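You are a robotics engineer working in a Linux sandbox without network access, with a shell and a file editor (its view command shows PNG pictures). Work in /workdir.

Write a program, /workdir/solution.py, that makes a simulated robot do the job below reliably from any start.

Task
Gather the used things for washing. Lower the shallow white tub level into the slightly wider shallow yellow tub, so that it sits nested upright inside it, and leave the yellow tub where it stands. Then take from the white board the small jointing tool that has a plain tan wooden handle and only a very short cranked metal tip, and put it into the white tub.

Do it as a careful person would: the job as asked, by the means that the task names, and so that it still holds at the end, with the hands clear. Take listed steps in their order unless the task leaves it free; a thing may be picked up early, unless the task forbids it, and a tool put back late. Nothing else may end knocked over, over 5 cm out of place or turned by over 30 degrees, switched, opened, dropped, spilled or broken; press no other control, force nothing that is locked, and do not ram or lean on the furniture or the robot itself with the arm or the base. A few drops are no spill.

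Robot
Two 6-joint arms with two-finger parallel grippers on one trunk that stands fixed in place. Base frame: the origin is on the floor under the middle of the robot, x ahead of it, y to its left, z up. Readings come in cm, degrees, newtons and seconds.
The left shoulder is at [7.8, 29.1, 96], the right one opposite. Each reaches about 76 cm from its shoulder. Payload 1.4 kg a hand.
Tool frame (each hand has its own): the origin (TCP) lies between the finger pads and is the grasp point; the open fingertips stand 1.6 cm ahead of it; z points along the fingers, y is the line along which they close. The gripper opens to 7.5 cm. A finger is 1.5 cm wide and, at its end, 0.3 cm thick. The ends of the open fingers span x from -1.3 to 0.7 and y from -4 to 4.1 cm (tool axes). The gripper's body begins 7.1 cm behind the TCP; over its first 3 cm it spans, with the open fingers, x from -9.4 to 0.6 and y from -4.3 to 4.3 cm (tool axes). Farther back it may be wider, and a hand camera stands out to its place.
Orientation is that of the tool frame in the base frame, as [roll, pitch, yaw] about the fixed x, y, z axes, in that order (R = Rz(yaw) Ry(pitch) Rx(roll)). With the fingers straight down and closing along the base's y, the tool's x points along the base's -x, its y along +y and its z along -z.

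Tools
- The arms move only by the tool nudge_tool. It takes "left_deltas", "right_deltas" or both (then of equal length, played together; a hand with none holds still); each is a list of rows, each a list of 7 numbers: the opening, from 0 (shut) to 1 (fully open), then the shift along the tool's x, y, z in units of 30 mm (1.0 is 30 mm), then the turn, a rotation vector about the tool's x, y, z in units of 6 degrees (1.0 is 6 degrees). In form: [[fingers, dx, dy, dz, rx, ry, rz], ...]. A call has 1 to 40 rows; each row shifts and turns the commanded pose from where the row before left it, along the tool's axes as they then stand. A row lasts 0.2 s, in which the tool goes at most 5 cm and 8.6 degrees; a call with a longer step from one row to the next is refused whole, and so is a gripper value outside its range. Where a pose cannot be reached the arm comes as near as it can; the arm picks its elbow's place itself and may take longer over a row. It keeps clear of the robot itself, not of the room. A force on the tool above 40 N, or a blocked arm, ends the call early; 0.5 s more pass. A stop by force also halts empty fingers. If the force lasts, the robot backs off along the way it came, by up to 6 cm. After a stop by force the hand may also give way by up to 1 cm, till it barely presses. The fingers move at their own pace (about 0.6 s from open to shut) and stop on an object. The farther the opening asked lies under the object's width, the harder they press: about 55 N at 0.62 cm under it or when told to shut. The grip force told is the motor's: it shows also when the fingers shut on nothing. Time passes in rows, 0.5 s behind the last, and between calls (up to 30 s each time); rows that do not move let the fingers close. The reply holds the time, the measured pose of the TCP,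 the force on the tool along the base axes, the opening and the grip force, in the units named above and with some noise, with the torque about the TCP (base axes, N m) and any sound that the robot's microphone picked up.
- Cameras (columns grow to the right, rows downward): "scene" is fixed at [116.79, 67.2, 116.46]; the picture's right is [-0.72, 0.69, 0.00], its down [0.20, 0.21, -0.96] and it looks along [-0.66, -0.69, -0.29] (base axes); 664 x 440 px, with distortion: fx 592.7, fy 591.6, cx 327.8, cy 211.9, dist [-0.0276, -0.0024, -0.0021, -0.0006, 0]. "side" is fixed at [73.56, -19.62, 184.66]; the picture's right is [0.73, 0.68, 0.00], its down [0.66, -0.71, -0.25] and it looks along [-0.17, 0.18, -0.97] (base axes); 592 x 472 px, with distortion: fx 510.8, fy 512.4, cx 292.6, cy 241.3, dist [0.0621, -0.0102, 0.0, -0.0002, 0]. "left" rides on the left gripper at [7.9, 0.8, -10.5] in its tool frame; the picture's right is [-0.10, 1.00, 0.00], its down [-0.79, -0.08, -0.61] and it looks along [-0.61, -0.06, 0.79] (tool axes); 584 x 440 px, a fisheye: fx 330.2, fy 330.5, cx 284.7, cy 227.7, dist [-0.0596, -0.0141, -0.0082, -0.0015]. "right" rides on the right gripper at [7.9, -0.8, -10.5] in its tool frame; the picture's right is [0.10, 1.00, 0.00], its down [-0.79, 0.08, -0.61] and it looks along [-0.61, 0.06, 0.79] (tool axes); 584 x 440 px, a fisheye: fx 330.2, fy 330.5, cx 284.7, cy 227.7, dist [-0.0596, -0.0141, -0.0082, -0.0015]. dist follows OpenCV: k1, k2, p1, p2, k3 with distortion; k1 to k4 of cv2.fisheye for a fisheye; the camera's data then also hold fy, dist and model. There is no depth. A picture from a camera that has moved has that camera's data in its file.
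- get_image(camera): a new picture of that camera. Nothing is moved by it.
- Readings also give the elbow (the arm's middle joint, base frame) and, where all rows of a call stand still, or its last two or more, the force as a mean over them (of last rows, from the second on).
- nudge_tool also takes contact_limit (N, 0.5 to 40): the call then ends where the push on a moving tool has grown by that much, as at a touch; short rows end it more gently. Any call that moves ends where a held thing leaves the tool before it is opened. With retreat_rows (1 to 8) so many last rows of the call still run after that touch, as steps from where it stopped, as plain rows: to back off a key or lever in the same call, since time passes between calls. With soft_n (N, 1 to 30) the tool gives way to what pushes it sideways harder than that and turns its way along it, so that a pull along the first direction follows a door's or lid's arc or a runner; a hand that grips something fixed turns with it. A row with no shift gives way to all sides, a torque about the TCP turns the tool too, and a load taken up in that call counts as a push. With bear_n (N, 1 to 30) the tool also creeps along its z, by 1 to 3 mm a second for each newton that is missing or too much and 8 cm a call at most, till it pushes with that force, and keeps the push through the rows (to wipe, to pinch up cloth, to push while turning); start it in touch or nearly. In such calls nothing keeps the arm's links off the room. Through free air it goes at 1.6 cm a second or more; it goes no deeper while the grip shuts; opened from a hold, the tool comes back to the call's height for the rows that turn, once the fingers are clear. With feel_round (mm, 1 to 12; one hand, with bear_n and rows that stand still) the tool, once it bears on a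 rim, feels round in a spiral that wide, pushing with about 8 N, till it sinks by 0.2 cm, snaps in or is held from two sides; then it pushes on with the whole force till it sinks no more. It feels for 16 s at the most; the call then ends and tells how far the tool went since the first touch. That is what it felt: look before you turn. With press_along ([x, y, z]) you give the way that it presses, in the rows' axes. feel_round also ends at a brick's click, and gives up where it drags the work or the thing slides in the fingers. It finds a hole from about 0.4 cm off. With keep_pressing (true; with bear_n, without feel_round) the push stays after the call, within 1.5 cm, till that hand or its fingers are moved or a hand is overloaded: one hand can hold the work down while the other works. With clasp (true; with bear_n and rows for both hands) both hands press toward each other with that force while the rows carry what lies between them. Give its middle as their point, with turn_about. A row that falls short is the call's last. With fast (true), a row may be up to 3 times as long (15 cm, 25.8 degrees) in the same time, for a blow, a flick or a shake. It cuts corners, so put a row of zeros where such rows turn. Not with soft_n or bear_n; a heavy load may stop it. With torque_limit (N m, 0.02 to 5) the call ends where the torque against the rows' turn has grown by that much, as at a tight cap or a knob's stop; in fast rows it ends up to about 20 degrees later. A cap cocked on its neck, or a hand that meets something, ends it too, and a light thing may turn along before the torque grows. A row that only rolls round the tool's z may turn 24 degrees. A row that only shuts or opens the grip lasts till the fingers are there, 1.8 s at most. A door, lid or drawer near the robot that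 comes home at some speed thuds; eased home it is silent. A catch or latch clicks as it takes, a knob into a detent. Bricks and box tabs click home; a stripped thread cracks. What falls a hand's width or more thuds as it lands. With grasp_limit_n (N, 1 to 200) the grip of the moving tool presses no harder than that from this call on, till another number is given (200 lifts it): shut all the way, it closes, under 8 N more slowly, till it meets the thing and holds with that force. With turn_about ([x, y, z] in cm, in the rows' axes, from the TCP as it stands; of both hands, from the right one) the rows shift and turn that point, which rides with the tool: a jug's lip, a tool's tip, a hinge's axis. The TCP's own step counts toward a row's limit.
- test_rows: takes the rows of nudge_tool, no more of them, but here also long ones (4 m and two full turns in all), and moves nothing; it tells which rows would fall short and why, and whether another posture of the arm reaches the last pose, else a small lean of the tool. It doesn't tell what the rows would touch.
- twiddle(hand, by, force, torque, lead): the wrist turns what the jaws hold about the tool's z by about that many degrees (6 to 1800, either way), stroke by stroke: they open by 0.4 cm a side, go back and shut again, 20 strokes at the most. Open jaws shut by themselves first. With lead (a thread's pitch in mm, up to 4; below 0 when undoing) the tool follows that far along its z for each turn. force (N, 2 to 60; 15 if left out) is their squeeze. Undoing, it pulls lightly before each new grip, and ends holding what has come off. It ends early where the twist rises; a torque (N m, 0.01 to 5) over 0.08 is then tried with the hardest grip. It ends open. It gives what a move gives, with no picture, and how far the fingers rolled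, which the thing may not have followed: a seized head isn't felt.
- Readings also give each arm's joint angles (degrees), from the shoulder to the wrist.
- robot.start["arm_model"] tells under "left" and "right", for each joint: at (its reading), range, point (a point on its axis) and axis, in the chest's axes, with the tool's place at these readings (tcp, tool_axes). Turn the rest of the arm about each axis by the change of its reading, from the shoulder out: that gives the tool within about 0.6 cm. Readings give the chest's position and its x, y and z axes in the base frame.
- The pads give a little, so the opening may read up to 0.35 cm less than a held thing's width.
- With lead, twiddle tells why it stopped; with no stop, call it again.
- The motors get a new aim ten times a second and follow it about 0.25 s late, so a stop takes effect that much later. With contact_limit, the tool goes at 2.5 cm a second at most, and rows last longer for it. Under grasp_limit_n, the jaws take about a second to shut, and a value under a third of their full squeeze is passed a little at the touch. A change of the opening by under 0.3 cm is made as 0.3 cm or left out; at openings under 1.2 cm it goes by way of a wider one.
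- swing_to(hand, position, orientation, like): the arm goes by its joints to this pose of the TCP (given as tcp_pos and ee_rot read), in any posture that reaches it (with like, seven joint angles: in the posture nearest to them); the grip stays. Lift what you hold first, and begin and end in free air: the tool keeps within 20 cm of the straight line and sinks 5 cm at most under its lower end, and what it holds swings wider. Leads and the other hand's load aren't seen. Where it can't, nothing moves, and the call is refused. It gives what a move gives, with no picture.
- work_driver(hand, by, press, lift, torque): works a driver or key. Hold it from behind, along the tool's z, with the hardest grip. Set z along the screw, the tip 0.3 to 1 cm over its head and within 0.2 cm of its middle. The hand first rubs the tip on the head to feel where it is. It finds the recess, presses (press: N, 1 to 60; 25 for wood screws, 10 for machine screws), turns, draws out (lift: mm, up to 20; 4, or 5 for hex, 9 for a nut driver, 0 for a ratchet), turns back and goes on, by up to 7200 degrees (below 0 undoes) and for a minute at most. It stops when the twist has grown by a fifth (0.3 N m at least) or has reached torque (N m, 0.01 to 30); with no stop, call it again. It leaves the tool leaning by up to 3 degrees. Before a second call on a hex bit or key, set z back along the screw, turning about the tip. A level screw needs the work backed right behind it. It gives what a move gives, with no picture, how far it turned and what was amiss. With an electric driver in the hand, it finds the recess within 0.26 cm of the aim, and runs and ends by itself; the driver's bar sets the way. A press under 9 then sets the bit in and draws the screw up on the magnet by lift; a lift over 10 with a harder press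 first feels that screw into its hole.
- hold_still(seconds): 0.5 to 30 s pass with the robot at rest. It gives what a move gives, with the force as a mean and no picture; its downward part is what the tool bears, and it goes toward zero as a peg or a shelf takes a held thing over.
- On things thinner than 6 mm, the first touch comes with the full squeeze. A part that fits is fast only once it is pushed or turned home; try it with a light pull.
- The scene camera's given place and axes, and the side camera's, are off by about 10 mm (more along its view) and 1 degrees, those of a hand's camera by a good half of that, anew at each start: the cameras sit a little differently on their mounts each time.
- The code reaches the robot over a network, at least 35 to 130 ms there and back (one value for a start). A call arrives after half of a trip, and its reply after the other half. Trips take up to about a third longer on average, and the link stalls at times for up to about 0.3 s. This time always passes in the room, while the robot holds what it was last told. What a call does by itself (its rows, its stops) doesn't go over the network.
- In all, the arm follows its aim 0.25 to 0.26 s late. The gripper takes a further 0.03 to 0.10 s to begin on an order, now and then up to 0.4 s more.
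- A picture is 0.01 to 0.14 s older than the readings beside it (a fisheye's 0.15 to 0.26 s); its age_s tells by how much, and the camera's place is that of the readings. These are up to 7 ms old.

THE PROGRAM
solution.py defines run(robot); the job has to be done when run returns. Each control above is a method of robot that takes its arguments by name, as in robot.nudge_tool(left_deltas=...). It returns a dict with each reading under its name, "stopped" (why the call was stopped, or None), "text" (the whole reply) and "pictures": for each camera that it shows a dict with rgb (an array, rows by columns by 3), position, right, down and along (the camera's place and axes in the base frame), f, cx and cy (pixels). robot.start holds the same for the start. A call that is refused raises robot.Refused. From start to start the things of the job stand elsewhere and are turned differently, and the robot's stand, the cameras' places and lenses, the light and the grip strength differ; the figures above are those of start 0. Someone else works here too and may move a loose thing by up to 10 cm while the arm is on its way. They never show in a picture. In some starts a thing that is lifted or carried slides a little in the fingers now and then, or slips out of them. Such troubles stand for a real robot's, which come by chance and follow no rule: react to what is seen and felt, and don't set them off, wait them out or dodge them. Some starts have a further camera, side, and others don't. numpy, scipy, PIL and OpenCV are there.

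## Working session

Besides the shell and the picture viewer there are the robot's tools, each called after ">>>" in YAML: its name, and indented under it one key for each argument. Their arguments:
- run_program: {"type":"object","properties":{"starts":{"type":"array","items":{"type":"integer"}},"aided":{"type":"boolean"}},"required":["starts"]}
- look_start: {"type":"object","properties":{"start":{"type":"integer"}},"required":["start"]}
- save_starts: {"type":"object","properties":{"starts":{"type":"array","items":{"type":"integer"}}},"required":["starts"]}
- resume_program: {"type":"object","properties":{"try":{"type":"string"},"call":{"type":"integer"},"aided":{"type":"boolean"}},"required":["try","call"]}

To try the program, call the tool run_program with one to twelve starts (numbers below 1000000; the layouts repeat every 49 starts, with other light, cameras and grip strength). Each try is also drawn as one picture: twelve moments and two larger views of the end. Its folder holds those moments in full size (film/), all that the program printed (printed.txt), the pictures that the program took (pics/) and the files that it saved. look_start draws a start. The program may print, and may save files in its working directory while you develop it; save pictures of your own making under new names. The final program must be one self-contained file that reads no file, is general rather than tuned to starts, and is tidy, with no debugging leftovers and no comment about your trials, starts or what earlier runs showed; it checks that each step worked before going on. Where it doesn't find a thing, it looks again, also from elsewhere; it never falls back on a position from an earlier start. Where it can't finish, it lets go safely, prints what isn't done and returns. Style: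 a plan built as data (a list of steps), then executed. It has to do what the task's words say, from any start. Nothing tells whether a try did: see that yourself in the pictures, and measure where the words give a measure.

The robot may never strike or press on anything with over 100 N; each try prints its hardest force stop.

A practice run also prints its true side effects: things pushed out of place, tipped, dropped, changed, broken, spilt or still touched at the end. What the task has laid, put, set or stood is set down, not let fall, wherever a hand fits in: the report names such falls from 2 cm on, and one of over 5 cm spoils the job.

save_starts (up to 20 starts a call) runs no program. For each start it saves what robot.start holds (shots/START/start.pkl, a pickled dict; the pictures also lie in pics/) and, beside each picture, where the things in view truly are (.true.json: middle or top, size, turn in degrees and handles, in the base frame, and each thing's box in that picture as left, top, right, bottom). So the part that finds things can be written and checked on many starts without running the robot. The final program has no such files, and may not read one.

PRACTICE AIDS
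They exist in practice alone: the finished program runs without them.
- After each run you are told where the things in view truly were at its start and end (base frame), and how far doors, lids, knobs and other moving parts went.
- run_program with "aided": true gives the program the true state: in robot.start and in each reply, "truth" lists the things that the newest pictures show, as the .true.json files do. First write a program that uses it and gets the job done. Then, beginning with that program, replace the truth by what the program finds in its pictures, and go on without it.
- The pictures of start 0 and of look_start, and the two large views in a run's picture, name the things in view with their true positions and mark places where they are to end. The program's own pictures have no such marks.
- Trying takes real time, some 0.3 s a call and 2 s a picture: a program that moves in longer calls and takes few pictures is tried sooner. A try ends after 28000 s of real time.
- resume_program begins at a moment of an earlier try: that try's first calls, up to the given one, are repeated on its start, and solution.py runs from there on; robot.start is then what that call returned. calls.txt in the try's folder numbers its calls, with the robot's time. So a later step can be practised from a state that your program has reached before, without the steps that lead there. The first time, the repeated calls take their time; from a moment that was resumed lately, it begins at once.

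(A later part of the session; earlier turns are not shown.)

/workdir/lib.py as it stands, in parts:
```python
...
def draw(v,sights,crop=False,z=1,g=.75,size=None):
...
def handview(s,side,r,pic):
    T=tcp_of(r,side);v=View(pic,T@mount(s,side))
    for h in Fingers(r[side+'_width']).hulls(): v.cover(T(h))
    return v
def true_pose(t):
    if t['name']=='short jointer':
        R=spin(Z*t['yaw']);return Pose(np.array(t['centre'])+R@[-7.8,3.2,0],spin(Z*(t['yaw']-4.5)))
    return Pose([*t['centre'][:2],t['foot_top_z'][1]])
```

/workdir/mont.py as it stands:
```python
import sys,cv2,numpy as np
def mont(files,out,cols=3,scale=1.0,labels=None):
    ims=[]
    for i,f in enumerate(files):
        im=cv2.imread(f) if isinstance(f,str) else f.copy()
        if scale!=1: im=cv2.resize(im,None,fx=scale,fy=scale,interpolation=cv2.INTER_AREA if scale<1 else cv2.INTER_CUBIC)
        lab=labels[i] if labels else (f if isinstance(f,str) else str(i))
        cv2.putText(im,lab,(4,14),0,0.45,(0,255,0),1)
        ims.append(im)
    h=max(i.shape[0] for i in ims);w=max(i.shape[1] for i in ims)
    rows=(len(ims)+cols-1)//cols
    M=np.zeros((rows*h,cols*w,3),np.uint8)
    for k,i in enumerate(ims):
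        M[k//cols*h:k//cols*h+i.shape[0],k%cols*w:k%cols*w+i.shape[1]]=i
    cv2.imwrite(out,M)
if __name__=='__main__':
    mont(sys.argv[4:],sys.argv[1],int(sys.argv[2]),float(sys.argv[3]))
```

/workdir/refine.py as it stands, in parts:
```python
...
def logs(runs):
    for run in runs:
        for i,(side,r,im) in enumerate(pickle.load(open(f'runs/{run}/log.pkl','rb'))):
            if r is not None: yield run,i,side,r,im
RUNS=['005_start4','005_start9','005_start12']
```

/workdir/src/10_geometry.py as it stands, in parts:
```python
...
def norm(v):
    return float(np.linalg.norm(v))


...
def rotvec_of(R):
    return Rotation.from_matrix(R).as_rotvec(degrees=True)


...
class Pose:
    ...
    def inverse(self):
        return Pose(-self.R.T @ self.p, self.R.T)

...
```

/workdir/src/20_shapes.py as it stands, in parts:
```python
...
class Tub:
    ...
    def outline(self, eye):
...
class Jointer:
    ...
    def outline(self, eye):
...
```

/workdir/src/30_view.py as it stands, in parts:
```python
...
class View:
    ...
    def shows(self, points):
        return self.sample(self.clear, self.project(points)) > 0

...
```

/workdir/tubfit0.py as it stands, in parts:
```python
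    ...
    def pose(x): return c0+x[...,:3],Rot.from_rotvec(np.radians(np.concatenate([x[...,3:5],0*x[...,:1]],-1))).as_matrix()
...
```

View /workdir/my/a.png

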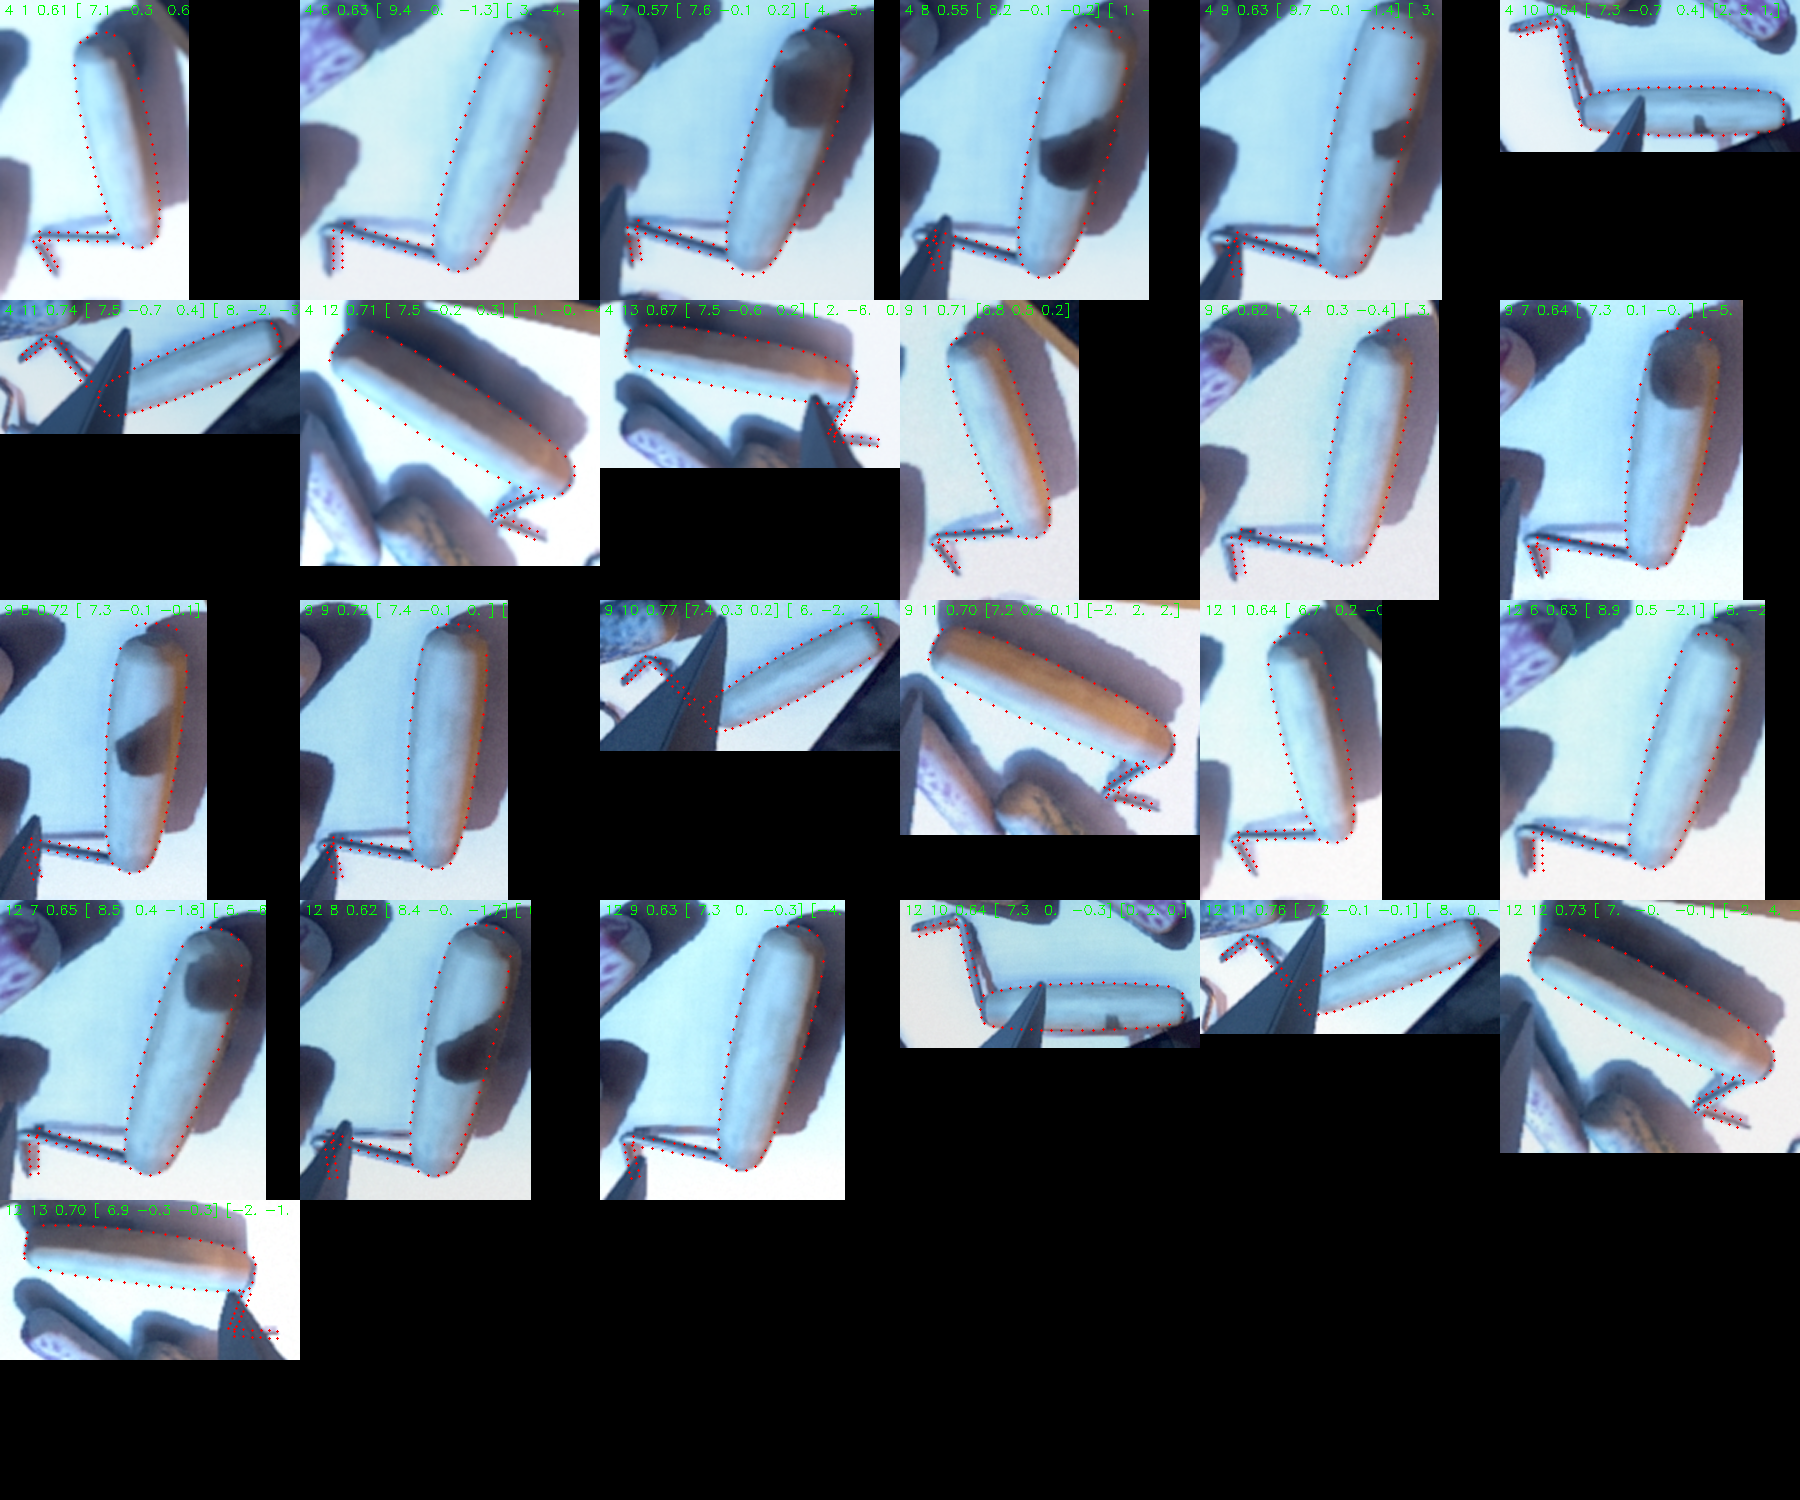

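```bash
cd /workdir; ls; ls src; cat src/00_head.py src/10_geometry.py src/20_shapes.py
```

```text
cam.py
exp1.py
exp2.py
exp_common.py
fing0.py
k0.py
kin.py
lib.py
mont.py
my
pics
reach.py
refine.py
runs
shots
solution.py
src
start0
tab.py
tab2.py
tubfit0.py
z.py
00_head.py
10_geometry.py
20_shapes.py
30_view.py
from dataclasses import dataclass

import cv2
import numpy as np
from scipy.optimize import least_squares
from scipy.spatial.transform import Rotation

# ---------------------------------------------------------------- geometry (cm, degrees)

X, Y, Z = np.eye(3)
FINGERS_DOWN = np.diag([-1.0, 1.0, -1.0])


def norm(v):
    return float(np.linalg.norm(v))


def unit(v):
    v = np.asarray(v, float)
    return v / (np.linalg.norm(v, axis=-1, keepdims=True) + 1e-12)


def spin(rotvec):
    """Rotation matrices for rotation vectors in degrees."""
    return Rotation.from_rotvec(np.asarray(rotvec, float), degrees=True).as_matrix()


def rotvec_of(R):
    return Rotation.from_matrix(R).as_rotvec(degrees=True)


def bearing(v):
    return float(np.degrees(np.arctan2(v[1], v[0])))


def toward(degrees):
    a = np.radians(degrees)
    return np.stack([np.cos(a), np.sin(a), np.zeros_like(a)], -1)


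def angle_between(a, b):
    return float(np.degrees(np.arccos(np.clip(unit(a) @ unit(b), -1, 1))))


def aligning(a, b):
    """The least rotation that takes direction a to direction b."""
    return spin(unit(np.cross(a, b)) * angle_between(a, b))


class Pose:
    """A place p and axes R; calling it maps points of its own frame outward."""

    def __init__(self, p=(0, 0, 0), R=np.eye(3)):
        self.p, self.R = np.array(p, float), np.array(R, float)

    def __call__(self, points):
        return np.asarray(points, float) @ self.R.T + self.p

    def __matmul__(self, other):
        return Pose(self(other.p), self.R @ other.R)

    def inverse(self):
        return Pose(-self.R.T @ self.p, self.R.T)

    def shifted(self, by):
        return Pose(self.p + by, self.R)

    def raised(self, by):
        return self.shifted(Z * by)

    def blend(self, other, t):
        return Pose(self.p + t * (other.p - self.p), self.R @ spin(t * rotvec_of(self.R.T @ other.R)))

    def gap(self, other):
        """Distance and angle to another pose."""
        return norm(other.p - self.p), norm(rotvec_of(self.R.T @ other.R))


# ---------------------------------------------------------------- shapes of the things

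TABLE_Z = 76.2          # height of the bench top; every close look measures the things anew
BOARD_Z = 77.8


def along_line(points, count):
    """Evenly spaced points of a polyline, with its directions there."""
    points = np.asarray(points, float)
    run = np.r_[0, np.cumsum(np.linalg.norm(np.diff(points, axis=0), axis=1))]
    at = (np.arange(count) + 0.5) / count * run[-1]
    piece = np.searchsorted(run, at) - 1
    direction = unit(np.diff(points, axis=0))[piece]
    return points[piece] + direction * (at - run[piece])[:, None], direction


def rod_edges(centres, directions, radius, eye):
    """Both outlines of a round rod as seen from the eye."""
    side = unit(np.cross(directions, eye - centres)) * radius
    return np.vstack([centres + side, centres - side]), np.vstack([directions, directions])


class Tub:
    """A cone with a bead round its rim. Its frame lies at the rim's top, z up."""
    BEAD = 0.27
    RING = toward(np.arange(0, 360, 6.0))
    ROUND = np.cross(Z, RING)

    def __init__(self, name, rim, foot, height):
        self.name, self.rim, self.foot, self.height = name, rim, foot, height
        self.wall = rim + 0.07
        self.slope = (self.wall - foot) / height

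    def outline(self, eye):
        parts = [rod_edges(self.RING * self.rim - Z * self.BEAD, self.ROUND, self.BEAD, eye)]
        level = self.wall + self.slope * eye[2]
        facing = self.RING @ eye > level
        parts.append(((self.RING * self.foot - Z * self.height)[facing], self.ROUND[facing]))
        if abs(level) < 0.95 * norm(eye[:2]):
            for side in (-1, 1):
                out = toward(bearing(eye) + side * np.degrees(np.arccos(level / norm(eye[:2]))))
                parts.append(along_line([out * self.wall - Z * 1.5, out * self.foot - Z * self.height], 8))
        return [np.vstack(part) for part in zip(*parts)]

    def hull(self):
        return np.vstack([self.RING * (self.rim + self.BEAD), self.RING * self.foot - Z * self.height])


class Jointer:
    """A turned handle along x from its butt, and a crank to one side (1 left, -1 right)."""
    name = "jointer"
    STATIONS = np.array([0.0, 0.5, 2.0, 4.5, 7.0, 9.5, 11.3])
    RADII = np.array([0.75, 1.0, 1.2, 1.3, 1.3, 1.2, 0.95])
    CRANK = np.array([[11.7, 0.0, 0.0], [12.2, 5.3, -1.0], [15.6, 5.0, -1.0]])
    WIRE = 0.22

    def __init__(self, side):
        self.side = side
        self.crank = self.CRANK * [1, side, 1]

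    def outline(self, eye):
        s = np.linspace(0.7, 10.9, 18)
        r = np.interp(s, self.STATIONS, self.RADII)
        taper = np.gradient(r, s)
        across = norm(eye[1:])
        facing = np.arctan2(eye[2], eye[1])
        spread = np.arccos(np.clip((r + taper * (eye[0] - s)) / across, -0.95, 0.95))
        parts = []
        for a in (facing - spread, facing + spread):
            edge = np.c_[s, r * np.cos(a), r * np.sin(a)]
            parts.append((edge, unit(np.gradient(edge, axis=0))))
        for end, outward in ((0, -1), (-1, 1)):
            seen = outward * (eye[0] - self.STATIONS[end]) > 0
            a = facing + np.pi * seen + np.linspace(-1.0, 1.0, 5)
            parts.append((np.c_[np.full(5, self.STATIONS[end]), self.RADII[end] * np.c_[np.cos(a), np.sin(a)]],
                          np.c_[np.zeros(5), -np.sin(a), np.cos(a)]))
        elbow, corner, tip = self.crank
        parts.append(rod_edges(*along_line([0.75 * elbow + 0.25 * corner, corner], 8), self.WIRE, eye))
        parts.append(rod_edges(*along_line([corner, tip], 6), self.WIRE, eye))
        return [np.vstack(part) for part in zip(*parts)]


class Fingers:
    """Both fingers at a given opening, in the tool frame."""
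    BACK = np.array([[0.5, 0.28, 1.63], [0.51, 0.77, -1.16], [0.48, 1.59, -3.06], [0.54, 2.36, -5.07], [0.2, 2.55, -5.8]])
    CREASE = np.array([[0.43, -0.03, 1.6], [0.67, 0.37, -5.6]])
    FRONT = np.array([[-0.37, 0.02, 1.75], [-1.69, 0.0, 0.29], [-2.79, 0.1, -0.8], [-4.94, 0.22, -3.22]])
    BODY = np.array([[x, y, z] for x in (-9.4, 0.6) for y in np.linspace(-6.5, 6.5, 7) for z in (-5.8, -10.0)])

    def __init__(self, opening):
        self.opening = opening

    def both(self, points):
        return [(np.asarray(points) + Y * self.opening / 2) * [1, side, 1] for side in (-1, 1)]

    def outline(self, eye):
        lines = ((self.BACK, 24), (self.CREASE, 10), (self.FRONT, 18), ([self.CREASE[0], self.BACK[0]], 2))
        parts = [along_line(line, count) for points, count in lines for line in self.both(points)]
        return [np.vstack(part) for part in zip(*parts)]

    def hulls(self):
        tip = np.vstack([self.BACK[:2], self.CREASE[:1], self.FRONT[:3]])
        root = np.vstack([self.BACK[1:], self.CREASE[1:], self.FRONT[2:], [[-7.5, 0.3, -6.0]]])
        return self.both(tip) + self.both(root) + [self.BODY]


WHITE = Tub("white tub", rim=6.4, foot=5.56, height=6.42)
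YELLOW = Tub("yellow tub", rim=7.08, foot=5.92, height=6.92)
JOINTERS = (Jointer(-1), Jointer(1))
```

```bash
cd /workdir; cat src/30_view.py; cat lib.py; cat refine.py; cat k0.py; cat exp_common.py; cat exp2.py
```

```text
# ---------------------------------------------------------------- pictures

class View:
    """One picture with its camera, and the thin edges in it with their directions."""

    def __init__(self, picture, camera=None):
        self.rgb = picture["rgb"]
        self.camera = camera or self.camera_of(picture)
        self.focal = np.array([picture["f"], picture.get("fy", picture["f"])], float)
        self.centre = np.array([picture["cx"], picture["cy"]], float)
        self.lens = np.array(picture.get("dist", np.zeros(5)), float)
        self.fisheye = picture.get("model") == "fisheye"
        self.shade = cv2.GaussianBlur((self.rgb / 255.0).astype(np.float32) ** 0.6, (0, 0), 0.8)
        self.edges = self._thin_edges()
        self.clear = np.zeros(self.rgb.shape[:2], np.uint8)
        self.clear[3:-3, 3:-3] = 1
        if self.fisheye:
            rows, cols = np.indices(self.clear.shape)
            self.clear[np.hypot(cols - self.centre[0], rows - self.centre[1]) > 0.93 * self.focal[0]] = 0
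        self._blurred = {}

    @staticmethod
    def camera_of(picture):
        u, _, vt = np.linalg.svd(np.array([picture[k] for k in ("right", "down", "along")], float).T)
        return Pose(picture["position"], u @ vt)

    def _thin_edges(self):
        """Per pixel: the edge's strength (0 to 1) times the cosine and sine of twice its normal's angle."""
        gx, gy = cv2.Sobel(self.shade, -1, 1, 0) / 8, cv2.Sobel(self.shade, -1, 0, 1) / 8
        a, b = (gx * gx - gy * gy).mean(2), (2 * gx * gy).mean(2)
        power = np.hypot(a, b) + 1e-12
        normal = np.arctan2(b, a) / 2
        rows, cols = np.indices(power.shape, np.float32)
        dx, dy = np.cos(normal), np.sin(normal)
        crest = np.maximum(cv2.remap(power, cols + dx, rows + dy, cv2.INTER_LINEAR),
                           cv2.remap(power, cols - dx, rows - dy, cv2.INTER_LINEAR)) <= power
        return np.dstack([a, b]) * (crest / (power + 0.011 ** 2))[..., None]

    def project(self, points):
        x, y, z = np.moveaxis((points - self.camera.p) @ self.camera.R, -1, 0)
        k = self.lens
        if self.fisheye:
            r = np.hypot(x, y) + 1e-9
            t = np.minimum(np.arctan2(r, z), 1.25)
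            t2 = t * t
            gain = t * (1 + t2 * (k[0] + t2 * (k[1] + t2 * (k[2] + t2 * k[3])))) / r
            return np.stack([x * gain, y * gain], -1) * self.focal + self.centre
        z = np.maximum(z, 1e-3)
        x, y = np.clip(x / z, -1.2, 1.2), np.clip(y / z, -1.2, 1.2)
        r2 = x * x + y * y
        gain = 1 + r2 * (k[0] + r2 * (k[1] + r2 * k[4]))
        return np.stack([x * gain + 2 * k[2] * x * y + k[3] * (r2 + 2 * x * x),
                         y * gain + k[2] * (r2 + 2 * y * y) + 2 * k[3] * x * y], -1) * self.focal + self.centre

    def pixels_per_cm(self, point):
        return self.focal[0] / norm(point - self.camera.p)

    @staticmethod
    def sample(image, pixels):
        flat = pixels.reshape(-1, 2).astype(np.float32)
        grid = np.resize(flat, (len(flat) // 1024 + 1, 1024, 2))
        values = cv2.remap(image, grid, None, cv2.INTER_LINEAR).reshape(grid.size // 2, -1)[:len(flat)]
        return values.reshape(pixels.shape[:-1] + image.shape[2:])

    def shows(self, points):
        return self.sample(self.clear, self.project(points)) > 0

    def cover(self, points, margin=3):
        """Mark what a convex thing hides."""
        hull = cv2.convexHull(self.project(points).round().astype(np.int32))
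        cv2.fillConvexPoly(self.clear, hull, 0)
        cv2.polylines(self.clear, [hull], True, 0, 2 * margin)
        self._blurred = {}

    def trace(self, points, directions):
        """Pixels of outline points, and the outline's unit normals there."""
        pixels = self.project(points)
        return pixels, unit(self.project(points + 0.05 * directions) - pixels)[..., ::-1] * [1, -1]

    def support(self, points, directions, blur):
        """For each outline point, how well an edge of its direction lies within the blur (up to 1)."""
        blur = max(1.2, round(2 * blur) / 2)
        if blur not in self._blurred:
            self._blurred[blur] = cv2.GaussianBlur(self.edges * self.clear[..., None], (0, 0), blur) * 2.5 * blur
        pixels, n = self.trace(points, directions)
        found = self.sample(self._blurred[blur], pixels)
        return np.minimum(found[..., 0] * (n[..., 0] ** 2 - n[..., 1] ** 2)
                          + found[..., 1] * 2 * n[..., 0] * n[..., 1], 1.0)

    def nearest_edges(self, pixels, normals):
        """The strongest step in colour close along each normal, and whether there is one."""
        offsets = np.arange(-2.5, 2.6, 0.25)
        ahead, behind = (self.sample(self.shade, pixels[:, None] + (offsets + d)[:, None] * normals[:, None])
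                         for d in (0.6, -0.6))
        step = np.linalg.norm(ahead - behind, axis=-1)
        best = step.argmax(1)
        found = (best > 0) & (best < len(offsets) - 1) & (step.max(1) > 0.02)
        return pixels + offsets[best, None] * normals, found & (self.sample(self.clear, pixels) > 0)


@dataclass
class Sighting:
    """Where a shape lies, what share of its outline is in view, and how well that part fits."""
    shape: object
    pose: Pose
    score: float = 0.0
    seen: float = 0.0


def fit(view, shape, guess, shift, turn, pivot=(0, 0, 0)):
    """Fit a shape's outline to the edges. shift and turn say how far off the guess may be along its axes."""
    spread = np.r_[np.broadcast_to(shift, 3), np.broadcast_to(turn, 3)] + 1e-3
    pivot = np.array(pivot, float)
    rng = np.random.default_rng(0)

    def pose_at(x):
        R = spin(x[3:])
        return guess @ Pose(pivot + x[:3] - R @ pivot, R)

    def outline_at(x):
        return shape.outline(pose_at(x).inverse()(view.camera.p))

    x, cover = np.zeros(6), np.diag(spread ** 2)
    widest = np.clip(0.3 * spread[:3].max() * view.pixels_per_cm(guess(pivot)), 1.5, 7.0)
    for blur, count in zip(np.geomspace(widest, 1.2, 8), (1500, 600, 400, 300, 250, 250, 200, 200)):
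        points, directions = outline_at(x)
        tries = np.vstack([x, rng.multivariate_normal(x, cover, count)])
        turned = (guess.R @ spin(tries[:, 3:])).transpose(0, 2, 1)
        places = guess(pivot + tries[:, :3])[:, None] + (points - pivot) @ turned
        merit = view.support(places, directions @ turned, blur).mean(1) - 0.002 * ((tries / spread) ** 2).sum(1)
        best = tries[np.argsort(-merit)[:25]]
        x, cover = best.mean(0), 1.5 * np.cov(best.T) + np.diag((0.02 * spread) ** 2)
    for _ in range(3):
        points, directions = outline_at(x)
        pixels, normals = view.trace(pose_at(x)(points), directions @ pose_at(x).R.T)
        edges, found = view.nearest_edges(pixels, normals)

        def misses(x):
            return np.r_[((view.project(pose_at(x)(points)) - edges) * normals).sum(1)[found], 0.5 * x / spread]

        x = least_squares(misses, x, loss="soft_l1", f_scale=0.4, x_scale=spread, max_nfev=12).x
    pose = pose_at(x)
    shown = view.shows(pose(points))
    score = view.support(pose(points), directions @ pose.R.T, 1.2)[shown].sum() / max(shown.sum(), 10)
    return Sighting(shape, pose, float(score), float(shown.mean()))


import glob,pickle,json,sys,time
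for _f in sorted(glob.glob('/workdir/src/*.py')): exec(compile(open(_f).read(),_f,'exec'))
from mont import mont
from tab2 import truth
def tcp_of(r,side): return Pose(r[side+'_tcp_pos'],Rotation.from_euler('xyz',r[side+'_ee_rot'],degrees=True).as_matrix())
def start(s): return pickle.load(open(f'/workdir/shots/{s}/start.pkl','rb'))
def draw(v,sights,crop=False,z=1,g=.75,size=None):
    o=(255*(v.rgb[...,::-1]/255.)**g).astype(np.uint8)
    U=[v.project(s.pose(s.shape.outline(s.pose.inverse()(v.camera.p))[0])) for s in sights if s is not None]
    x0=y0=0
    if crop and U:
        A=np.vstack(U);x0,y0=np.clip(A.min(0)-15,0,[o.shape[1]-20,o.shape[0]-20]).astype(int);x1,y1=np.maximum(A.max(0)+15,[x0+20,y0+20]).astype(int);o=o[y0:y1,x0:x1]
    if size: z=size/max(o.shape[:2])
    o=cv2.resize(o,None,fx=z,fy=z,interpolation=cv2.INTER_CUBIC)
    for k,u in enumerate(U):
        for p in (u-[x0,y0]+.5)*z-.5: cv2.circle(o,tuple(p.round().astype(int).tolist()),1,[(0,0,255),(0,255,0),(255,0,255),(0,255,255)][k%4],-1)
    return o
_M={}
def mount(s,side):
    if (s,side) not in _M:
        d=start(s);v=View(d['pictures'][side]);T=tcp_of(d,side)
        _M[s,side]=fit(v,Fingers(d[side+'_width']),T,.6,.4).pose.inverse()@v.camera
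    return _M[s,side]
def handview(s,side,r,pic):
    T=tcp_of(r,side);v=View(pic,T@mount(s,side))
    for h in Fingers(r[side+'_width']).hulls(): v.cover(T(h))
    return v
def true_pose(t):
    if t['name']=='short jointer':
        R=spin(Z*t['yaw']);return Pose(np.array(t['centre'])+R@[-7.8,3.2,0],spin(Z*(t['yaw']-4.5)))
    return Pose([*t['centre'][:2],t['foot_top_z'][1]])
from lib import *
from scipy.sparse import lil_matrix
def refine(items,get,put,prior,rounds=3,shift=.25,turn=1.5,pivot=(0,0,0),tsd=5.):
    """items: [view, shape, pose]"""
    x00=get().copy()
    for rep in range(rounds):
        data=[];sc=[]
        for it in items:
            v,sh,pose=it;f=fit(v,sh,pose,shift,turn,pivot);it[2]=pose=f.pose;sc.append(f.score)
            eye=pose.inverse()(v.camera.p);P,D=sh.outline(eye);px,n=v.trace(pose(P),D@pose.R.T);e,ok=v.nearest_edges(px,n)
            data.append((v,sh,pose,eye,e,n,ok,len(P)))
        x0=get();m=len(x0)
        # Gauss-Newton with the poses eliminated
        def res(d,dx):
            v,sh,pose,eye,e,n,ok,N=d;P=sh.outline(eye)[0]
            if len(P)!=N: return np.zeros(ok.sum())
            return ((v.project((pose@Pose(dx[:3],spin(dx[3:])))(P))-e)*n).sum(1)[ok]
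        r0=[res(d,np.zeros(6)) for d in data]
        Js=[[] for d in data]
        for k in range(m):
            x=x0.copy();x[k]+=.003;put(x)
            for i,d in enumerate(data):
                r=res(d,np.zeros(6));Js[i].append((r-r0[i])/.003 if r.any() else 0*r)
        put(x0)
        H=np.diag(1/np.array(prior)**2);g=H@(x0-x00)
        for i,d in enumerate(data):
            w=1/np.sqrt(1+(r0[i]/.8)**2)/.8
            A=np.array(Js[i]).T*w[:,None];B=np.array([(res(d,np.eye(6)[k]*.003)-r0[i])/.003 for k in range(6)]).T*w[:,None];r=r0[i]*w
            M=np.linalg.inv(B.T@B+np.diag([1/9]*3+[1/tsd**2]*3));AB=A.T@B
            H+=A.T@A-AB@M@AB.T;g+=A.T@r-AB@M@B.T@r
        put(x0-np.linalg.solve(H,g))
        print('score %.3f med %.2f'%(np.mean(sc),np.median(abs(np.concatenate(r0)))),get().round(2).tolist() if rep==rounds-1 else '')
    return items
def logs(runs):
    for run in runs:
        for i,(side,r,im) in enumerate(pickle.load(open(f'runs/{run}/log.pkl','rb'))):
            if r is not None: yield run,i,side,r,im
RUNS=['005_start4','005_start9','005_start12']
import numpy as np
from scipy.spatial.transform import Rotation as Rot
UP=np.array([0,0,1.])
def unit(v):
    v=np.asarray(v,float); return v/np.linalg.norm(v)
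def turn(axis,deg): return Rot.from_rotvec(unit(axis)*np.radians(deg)).as_matrix()
def heading(deg): return np.array([np.cos(np.radians(deg)),np.sin(np.radians(deg)),0.])
DOWN=np.diag([-1.,1,-1])
class Kin:
    """Closed-form kinematics in the elbow-up posture."""
    def __init__(s,start,side):
        m=start['arm_model'][side]
        chest=np.array(start['chest position'])
        P=np.array(m['point'])+chest; A=np.array(m['axis']); s.at=np.array(m['at']); s.range=np.array(m['range'])
        s.P,s.A=P,A
        s.tcp=np.array(m['tcp'])+chest; s.R0=np.array(m['tool_axes']).T
        s.base=P[0]
        out=unit(np.cross(A[1],UP))
        s.out=out
        pl=lambda p: np.array([(p-P[0])@out,p[2]])
        s.sh=pl(P[1]); el=pl(P[3]); wr=pl(P[4])
        s.l1=np.linalg.norm(el-s.sh); s.l2=np.linalg.norm(wr-el)
        z=s.R0[:,2]
        W=P[6]+z*((P[5]-P[6])@z)
        s.l3=np.linalg.norm(pl(W)-wr)
        s.W=s.R0.T@(W-s.tcp)
        ang=lambda v: np.degrees(np.arctan2(v[1],v[0]))
        s.a0=np.array([ang(el-s.sh),ang(wr-el),ang(pl(W)-wr)])
        s.h0=ang(out)
        s.zero=s.raw(s.tcp,s.R0)[0]
        n=np.cross(UP,out)
        s.sign=np.array([A[0][2],-A[1]@n,0,-A[3]@n,-A[4]@n,A[5]@out,A[6]@z]).round()
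    def raw(s,p,R):
        W=p+R@s.W
        d=W-s.base; h=np.arctan2(d[1],d[0]); out=np.array([np.cos(h),np.sin(h),0]); n=np.array([-out[1],out[0],0])
        z=R[:,2]
        a=np.array([z@out,z[2]]); a/=np.linalg.norm(a)+1e-12
        wr=np.array([d@out,W[2]])-s.l3*a-s.sh
        D=np.linalg.norm(wr)
        c=np.clip((D*D-s.l1**2-s.l2**2)/(2*s.l1*s.l2),-1,1)
        e=-np.arccos(c)
        a1=np.arctan2(wr[1],wr[0])-np.arctan2(s.l2*np.sin(e),s.l1+s.l2*np.cos(e))
        a3=np.arctan2(a[1],a[0])
        q5=np.arcsin(np.clip(z@n,-1,1))
        x0=-(out*-a[1]+UP*a[0])
        q6=np.arctan2(np.cross(x0,R[:,0])@z,x0@R[:,0])
        return np.degrees([h,a1,0,e,a3-a1-e,q5,q6]),s.l1+s.l2-D
    def ik(s,p,R):
        r,slack=s.raw(np.asarray(p,float),R)
        q=s.at+s.sign*((r-s.zero+180)%360-180)
        return q,slack
    def margin(s,p,R):
        q,slack=s.ik(p,R)
        m=np.minimum(q-s.range[:,0],s.range[:,1]-q)[[0,1,4,5,6]].min()
        return slack,m
    def fk(s,q):
        R=np.eye(3);t=np.zeros(3)
        for i in range(7):
            if i==2: continue
            r=turn(s.A[i],q[i]-s.at[i]); t=t+R@(s.P[i]-r@s.P[i]); R=R@r
        return R@s.tcp+t,R@s.R0
import pickle,time
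def rpy(R): return Rot.from_matrix(R).as_euler('xyz',degrees=True)
def pose_of(r,side): return np.array(r[side+'_tcp_pos'],float),Rot.from_euler('xyz',r[side+'_ee_rot'],degrees=True).as_matrix()
def rows_to(p0,R0,p1,R1,g,step=3.0,rot=6.0,hold=0):
    rv=Rot.from_matrix(R0.T@R1).as_rotvec()
    n=int(max(1,np.ceil(np.linalg.norm(p1-p0)/step),np.ceil(np.degrees(np.linalg.norm(rv))/rot)))
    rows=[];R=R0
    for i in range(n):
        rows.append([g,*(R.T@(p1-p0)/n/3),*(np.degrees(rv)/n/6)])
        R=R@Rot.from_rotvec(rv/n).as_matrix()
    rows+= [[g,0,0,0,0,0,0]]*hold
    return [[float(x) for x in r] for r in rows]
def tool(head,tilt,roll=0):
    return turn(UP,head)@turn([0,1,0],-tilt)@DOWN@turn([0,0,1],roll)
def run(robot):
    st=robot.start
    T={t['name']:t for t in st['truth']}
    K={s:Kin(st,s) for s in('left','right')}
    last=[st]
    log=[]
    def go(side,p,R,g=1,pic=True):
        p=np.array(p,float)
        mg=K[side].margin(p,R)
        if mg[0]<0.3 or mg[1]<2: print('skip',side,p,mg); return
        for i in range(2):
            r=robot.nudge_tool(**{side+'_deltas':rows_to(*pose_of(last[0],side),p,R,g,hold=2)})
            last[0]=r
            q,Q=pose_of(r,side)
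            print(side,i,'err',(q-p).round(2),np.degrees(Rot.from_matrix(Q@R.T).as_rotvec()).round(1),r[side+'_force'],r['stopped'])
        if pic:
            im=robot.get_image(camera=side)
            log.append((side,r,im))
            for t in im['truth']: T[t['name']]=t
    c=lambda n: np.array(T[n]['centre'])
    J='short jointer';Y='mortar tub';W='adhesive tub'
    go('right',c(J)+[-22,0,19],tool(0,0))
    go('right',c(J)+[-14,0,11],tool(0,5))
    for g in(1,.66,.33,0): go('right',c(J)+[-22,-16,7],tool(-10,0),g=g)
    go('right',c(J)+[-8,-2,9],tool(22,15))
    go('right',c(J)+[-6,0,6],tool(22,20))
    go('right',c(J)+[-4,2,5],tool(22,20))
    go('right',c(J)+[-4,2,7],tool(22,20))
    go('right',c(J)+[-5,-3,7],tool(100,0)@turn([1,0,0],0))
    go('right',c(J)+[-8,-6,8],tool(70,10))
    go('right',c(J)+[-8,6,8],tool(-40,15))
    go('right',c(J)+[-8,6,10],tool(-70,10))
    go('right',c(Y)+[-8,-8,13],tool(30,10))
    go('right',c(Y)+[-2,-2,8],tool(30,15))
    go('right',c(Y)+[-2,-2,8],tool(30,40))
    go('right',c(Y)+[0,-4,8],tool(90,10))
    go('right',c(Y)+[0,4,8],tool(-40,20))
    go('right',[30,-35,102],tool(0,5),pic=False)
    go('left',c(W)+[-22,8,20],tool(-15,5))
    go('left',c(W)+[-12,4,14],tool(-15,15))
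    go('left',c(W)+[-3,1,8],tool(-15,25))
    go('left',c(W)+[-3,1,8],tool(-15,45))
    go('left',c(W)+[-5,-3,8],tool(45,20))
    go('left',c(W)+[-3,5,8],tool(-70,20))
    go('left',c(Y)+[-6,6,12],tool(-40,20))
    go('left',c(Y)+[-3,3,8],tool(-40,35))
    for cc in('scene','side'):
        log.append((cc,None,robot.get_image(camera=cc)))
    pickle.dump(log,open('log.pkl','wb'))
```

```bash
cd /workdir; cat tab2.py | head -40; ls runs; ls runs/005_start4; ls shots/0 shots/0/pics; cat shots/0/pics/*side*.true.json | head -c 3000; nproc; free -g
```

```text
import json,pickle,numpy as np
def truth(s):
    T={}
    import glob
    for f in glob.glob(f'shots/{s}/pics/*.true.json'):
        for t in json.load(open(f))['things']:
            if 'size' in t or t['name'] not in T: T[t['name']]=t
    return T
if __name__=='__main__':
  L=np.array([6,30]);R=np.array([6,-30])
  for s in range(49):
    T=truth(s)
    w=np.array(T['adhesive tub']['centre'][:2]);y=np.array(T['mortar tub']['centre'][:2]);j=np.array(T['short jointer']['centre'][:2]);a=np.radians(T['short jointer']['yaw'])
    u=np.array([np.cos(a),np.sin(a)]);v=np.array([-u[1],u[0]])
    h=j-2.2*u+2.75*v
    n=np.linalg.norm
    b=h-R
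    print(s,f"white L {n(w-L):.0f} R {n(w-R):.0f} | yellow L {n(y-L):.0f} R {n(y-R):.0f} | gap {n(w-y):.0f} | handle R {n(h-R):.0f} rel yaw {np.degrees(a-np.arctan2(b[1],b[0])):.0f}")
004_start1
005_start12
005_start4
005_start9
calls.txt
film
film.png
log.pkl
pics
printed.txt
solution.py
shots/0:
pics
start.pkl

shots/0/pics:
000_left.json
000_left.png
000_left.true.json
000_right.json
000_right.png
000_right.true.json
000_scene.json
000_scene.png
000_scene.true.json
000_side.json
000_side.png
000_side.true.json
{"time_s": 0.0, "things": [{"name": "adhesive tub", "centre": [79.0, 19.3, 79.4], "size": [13.4, 13.1, 6.4], "yaw": 179.0, "tilt": 0, "foot_top_z": [76.2, 82.6], "box": [408, 222, 476, 286]}, {"name": "mortar tub", "centre": [63.0, 4.7, 79.7], "size": [14.6, 14.2, 7.0], "yaw": -143.0, "tilt": 0, "foot_top_z": [76.2, 83.1], "box": [301, 216, 372, 286]}, {"name": "short jointer", "centre": [63.0, -32.3, 79.2], "size": [15.6, 8.1, 2.6], "yaw": 22.0, "tilt": 2, "foot_top_z": [77.6, 80.7], "box": [178, 354, 238, 423]}]}2
               total        used        free      shared  buff/cache   available
Mem:               3           0           3           0           0           3
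Swap:              0           0           0
```

View /workdir/start0/pics/000_side.png

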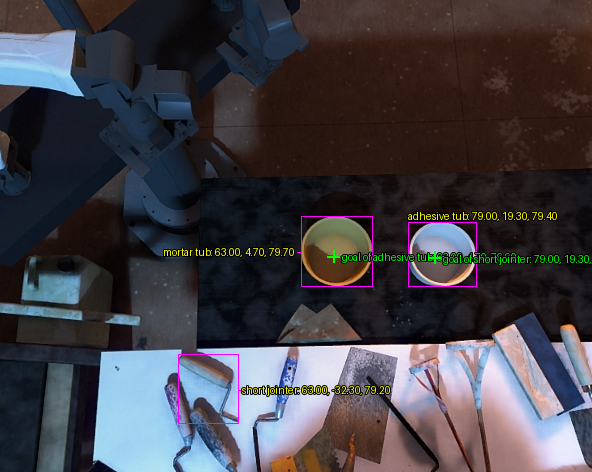

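View /workdir/start0/pics/000_scene.png

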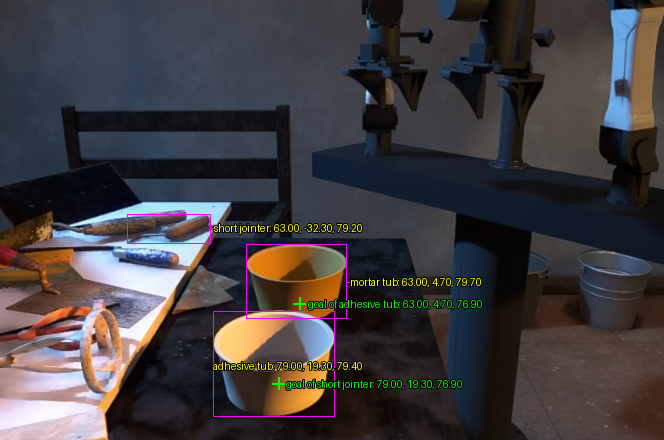

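```bash
cd /workdir; cat > t1.py <<'E'
from lib import *
from refine import *
items=[];pics=[]
for run,i,side,r,im in logs(RUNS):
    s=int(run.split('start')[1])
    T={t['name']:t for t in im['truth']}
    if side!='right' or 'short jointer' not in T: continue
    v=handview(s,side,r,im['pictures'][side]);g=true_pose(T['short jointer'])
    if v.shows(g(JOINTERS[0].outline(g.inverse()(v.camera.p))[0])).mean()<.7 or norm(v.camera.p-g.p)>35: continue
    f=fit(v,JOINTERS[0],g,.9,2.5,(7,0,0))
    items.append([v,JOINTERS[0],f.pose]);
    print(run,i,round(f.score,2),round(f.seen,2),(f.pose((7,0,0))-g((7,0,0))).round(1),rotvec_of(g.R.T@f.pose.R).round(0), T['short jointer']['size'],T['short jointer']['yaw'])
    o=draw(v,[f],crop=True,size=380);pics.append(o)
pickle.dump([(a[2].p,a[2].R) for a in items],open('my/jp.pkl','wb'))
W=np.zeros((5*380,5*380,3),np.uint8)
for k,o in enumerate(pics[:25]): W[k//5*380:k//5*380+o.shape[0],k%5*380:k%5*380+o.shape[1]]=o
cv2.imwrite('my/j1.png',W)
E
python t1.py
```

```text
005_start4 1 0.61 1.0 [ 0.2 -0.2  0.6] [-1.  1. -3.] [15.6, 8.1, 2.6] 22.0
005_start4 6 0.63 1.0 [ 2.3  0.7 -1.3] [ 3. -4. -3.] [15.6, 8.1, 2.6] 22.0
005_start4 7 0.57 0.96 [0.6 0.1 0.2] [ 4. -3. -2.] [15.6, 8.1, 2.6] 22.0
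005_start4 8 0.55 0.76 [ 1.1  0.3 -0.2] [ 1. -0. -1.] [15.6, 8.1, 2.6] 22.0
005_start4 9 0.63 0.8 [ 2.6  0.7 -1.4] [ 3. -4. -1.] [15.6, 8.1, 2.6] 22.0
005_start4 10 0.64 0.95 [ 0.5 -0.6  0.4] [2. 3. 1.] [15.6, 8.1, 2.6] 22.0
005_start4 11 0.74 0.8 [ 0.7 -0.5  0.4] [ 8. -2. -3.] [15.6, 8.1, 2.6] 22.0
005_start4 12 0.71 1.0 [ 0.6 -0.   0.3] [-1. -0. -4.] [15.6, 8.1, 2.6] 22.0
005_start4 13 0.67 0.78 [ 0.6 -0.4  0.2] [ 2. -6.  0.] [15.6, 8.1, 2.6] 22.0
005_start9 1 0.71 1.0 [-0.3  0.4  0.2] [-3.  3.  3.] [15.6, 8.1, 2.6] 22.0
005_start9 6 0.62 1.0 [ 0.3  0.4 -0.4] [ 3. -2.  4.] [15.6, 8.1, 2.6] 22.0
005_start9 7 0.64 1.0 [ 0.3  0.2 -0. ] [-5.  1.  3.] [15.6, 8.1, 2.6] 22.0
005_start9 8 0.72 0.78 [ 0.3  0.  -0.1] [ 1. -3.  4.] [15.6, 8.1, 2.6] 22.0
005_start9 9 0.72 0.82 [0.5 0.  0. ] [-0.  0.  4.] [15.6, 8.1, 2.6] 22.0
005_start9 10 0.77 0.76 [0.3 0.4 0.2] [ 6. -2.  2.] [15.6, 8.1, 2.6] 22.0
005_start9 11 0.7 1.0 [0.2 0.3 0.1] [-2.  2.  2.] [15.6, 8.1, 2.6] 22.0
005_start12 1 0.64 1.0 [-0.4  0.1 -0.2] [-1.  4. -1.] [15.6, 8.1, 2.6] 22.0
005_start12 6 0.63 1.0 [ 1.7  1.1 -2.1] [ 5. -2.  0.] [15.6, 8.1, 2.6] 22.0
005_start12 7 0.65 1.0 [ 1.3  0.8 -1.8] [ 5. -6. -1.] [15.6, 8.1, 2.6] 22.0
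005_start12 8 0.62 0.76 [ 1.3  0.4 -1.7] [ 6. -7. -1.] [15.6, 8.1, 2.6] 22.0
005_start12 9 0.63 0.88 [ 0.2  0.1 -0.3] [-4.  2. -0.] [15.6, 8.1, 2.6] 22.0
005_start12 10 0.64 0.89 [ 0.3  0.1 -0.3] [0. 2. 0.] [15.6, 8.1, 2.6] 22.0
005_start12 11 0.76 0.77 [ 0.3 -0.  -0.1] [ 8.  0. -2.] [15.6, 8.1, 2.6] 22.0
005_start12 12 0.73 1.0 [-0.  -0.  -0.1] [-2.  4. -2.] [15.6, 8.1, 2.6] 22.0
005_start12 14 0.63 1.0 [ 0.3 -0.3 -0.4] [-2.  3. -1.] [15.6, 8.1, 2.6] 22.0
```

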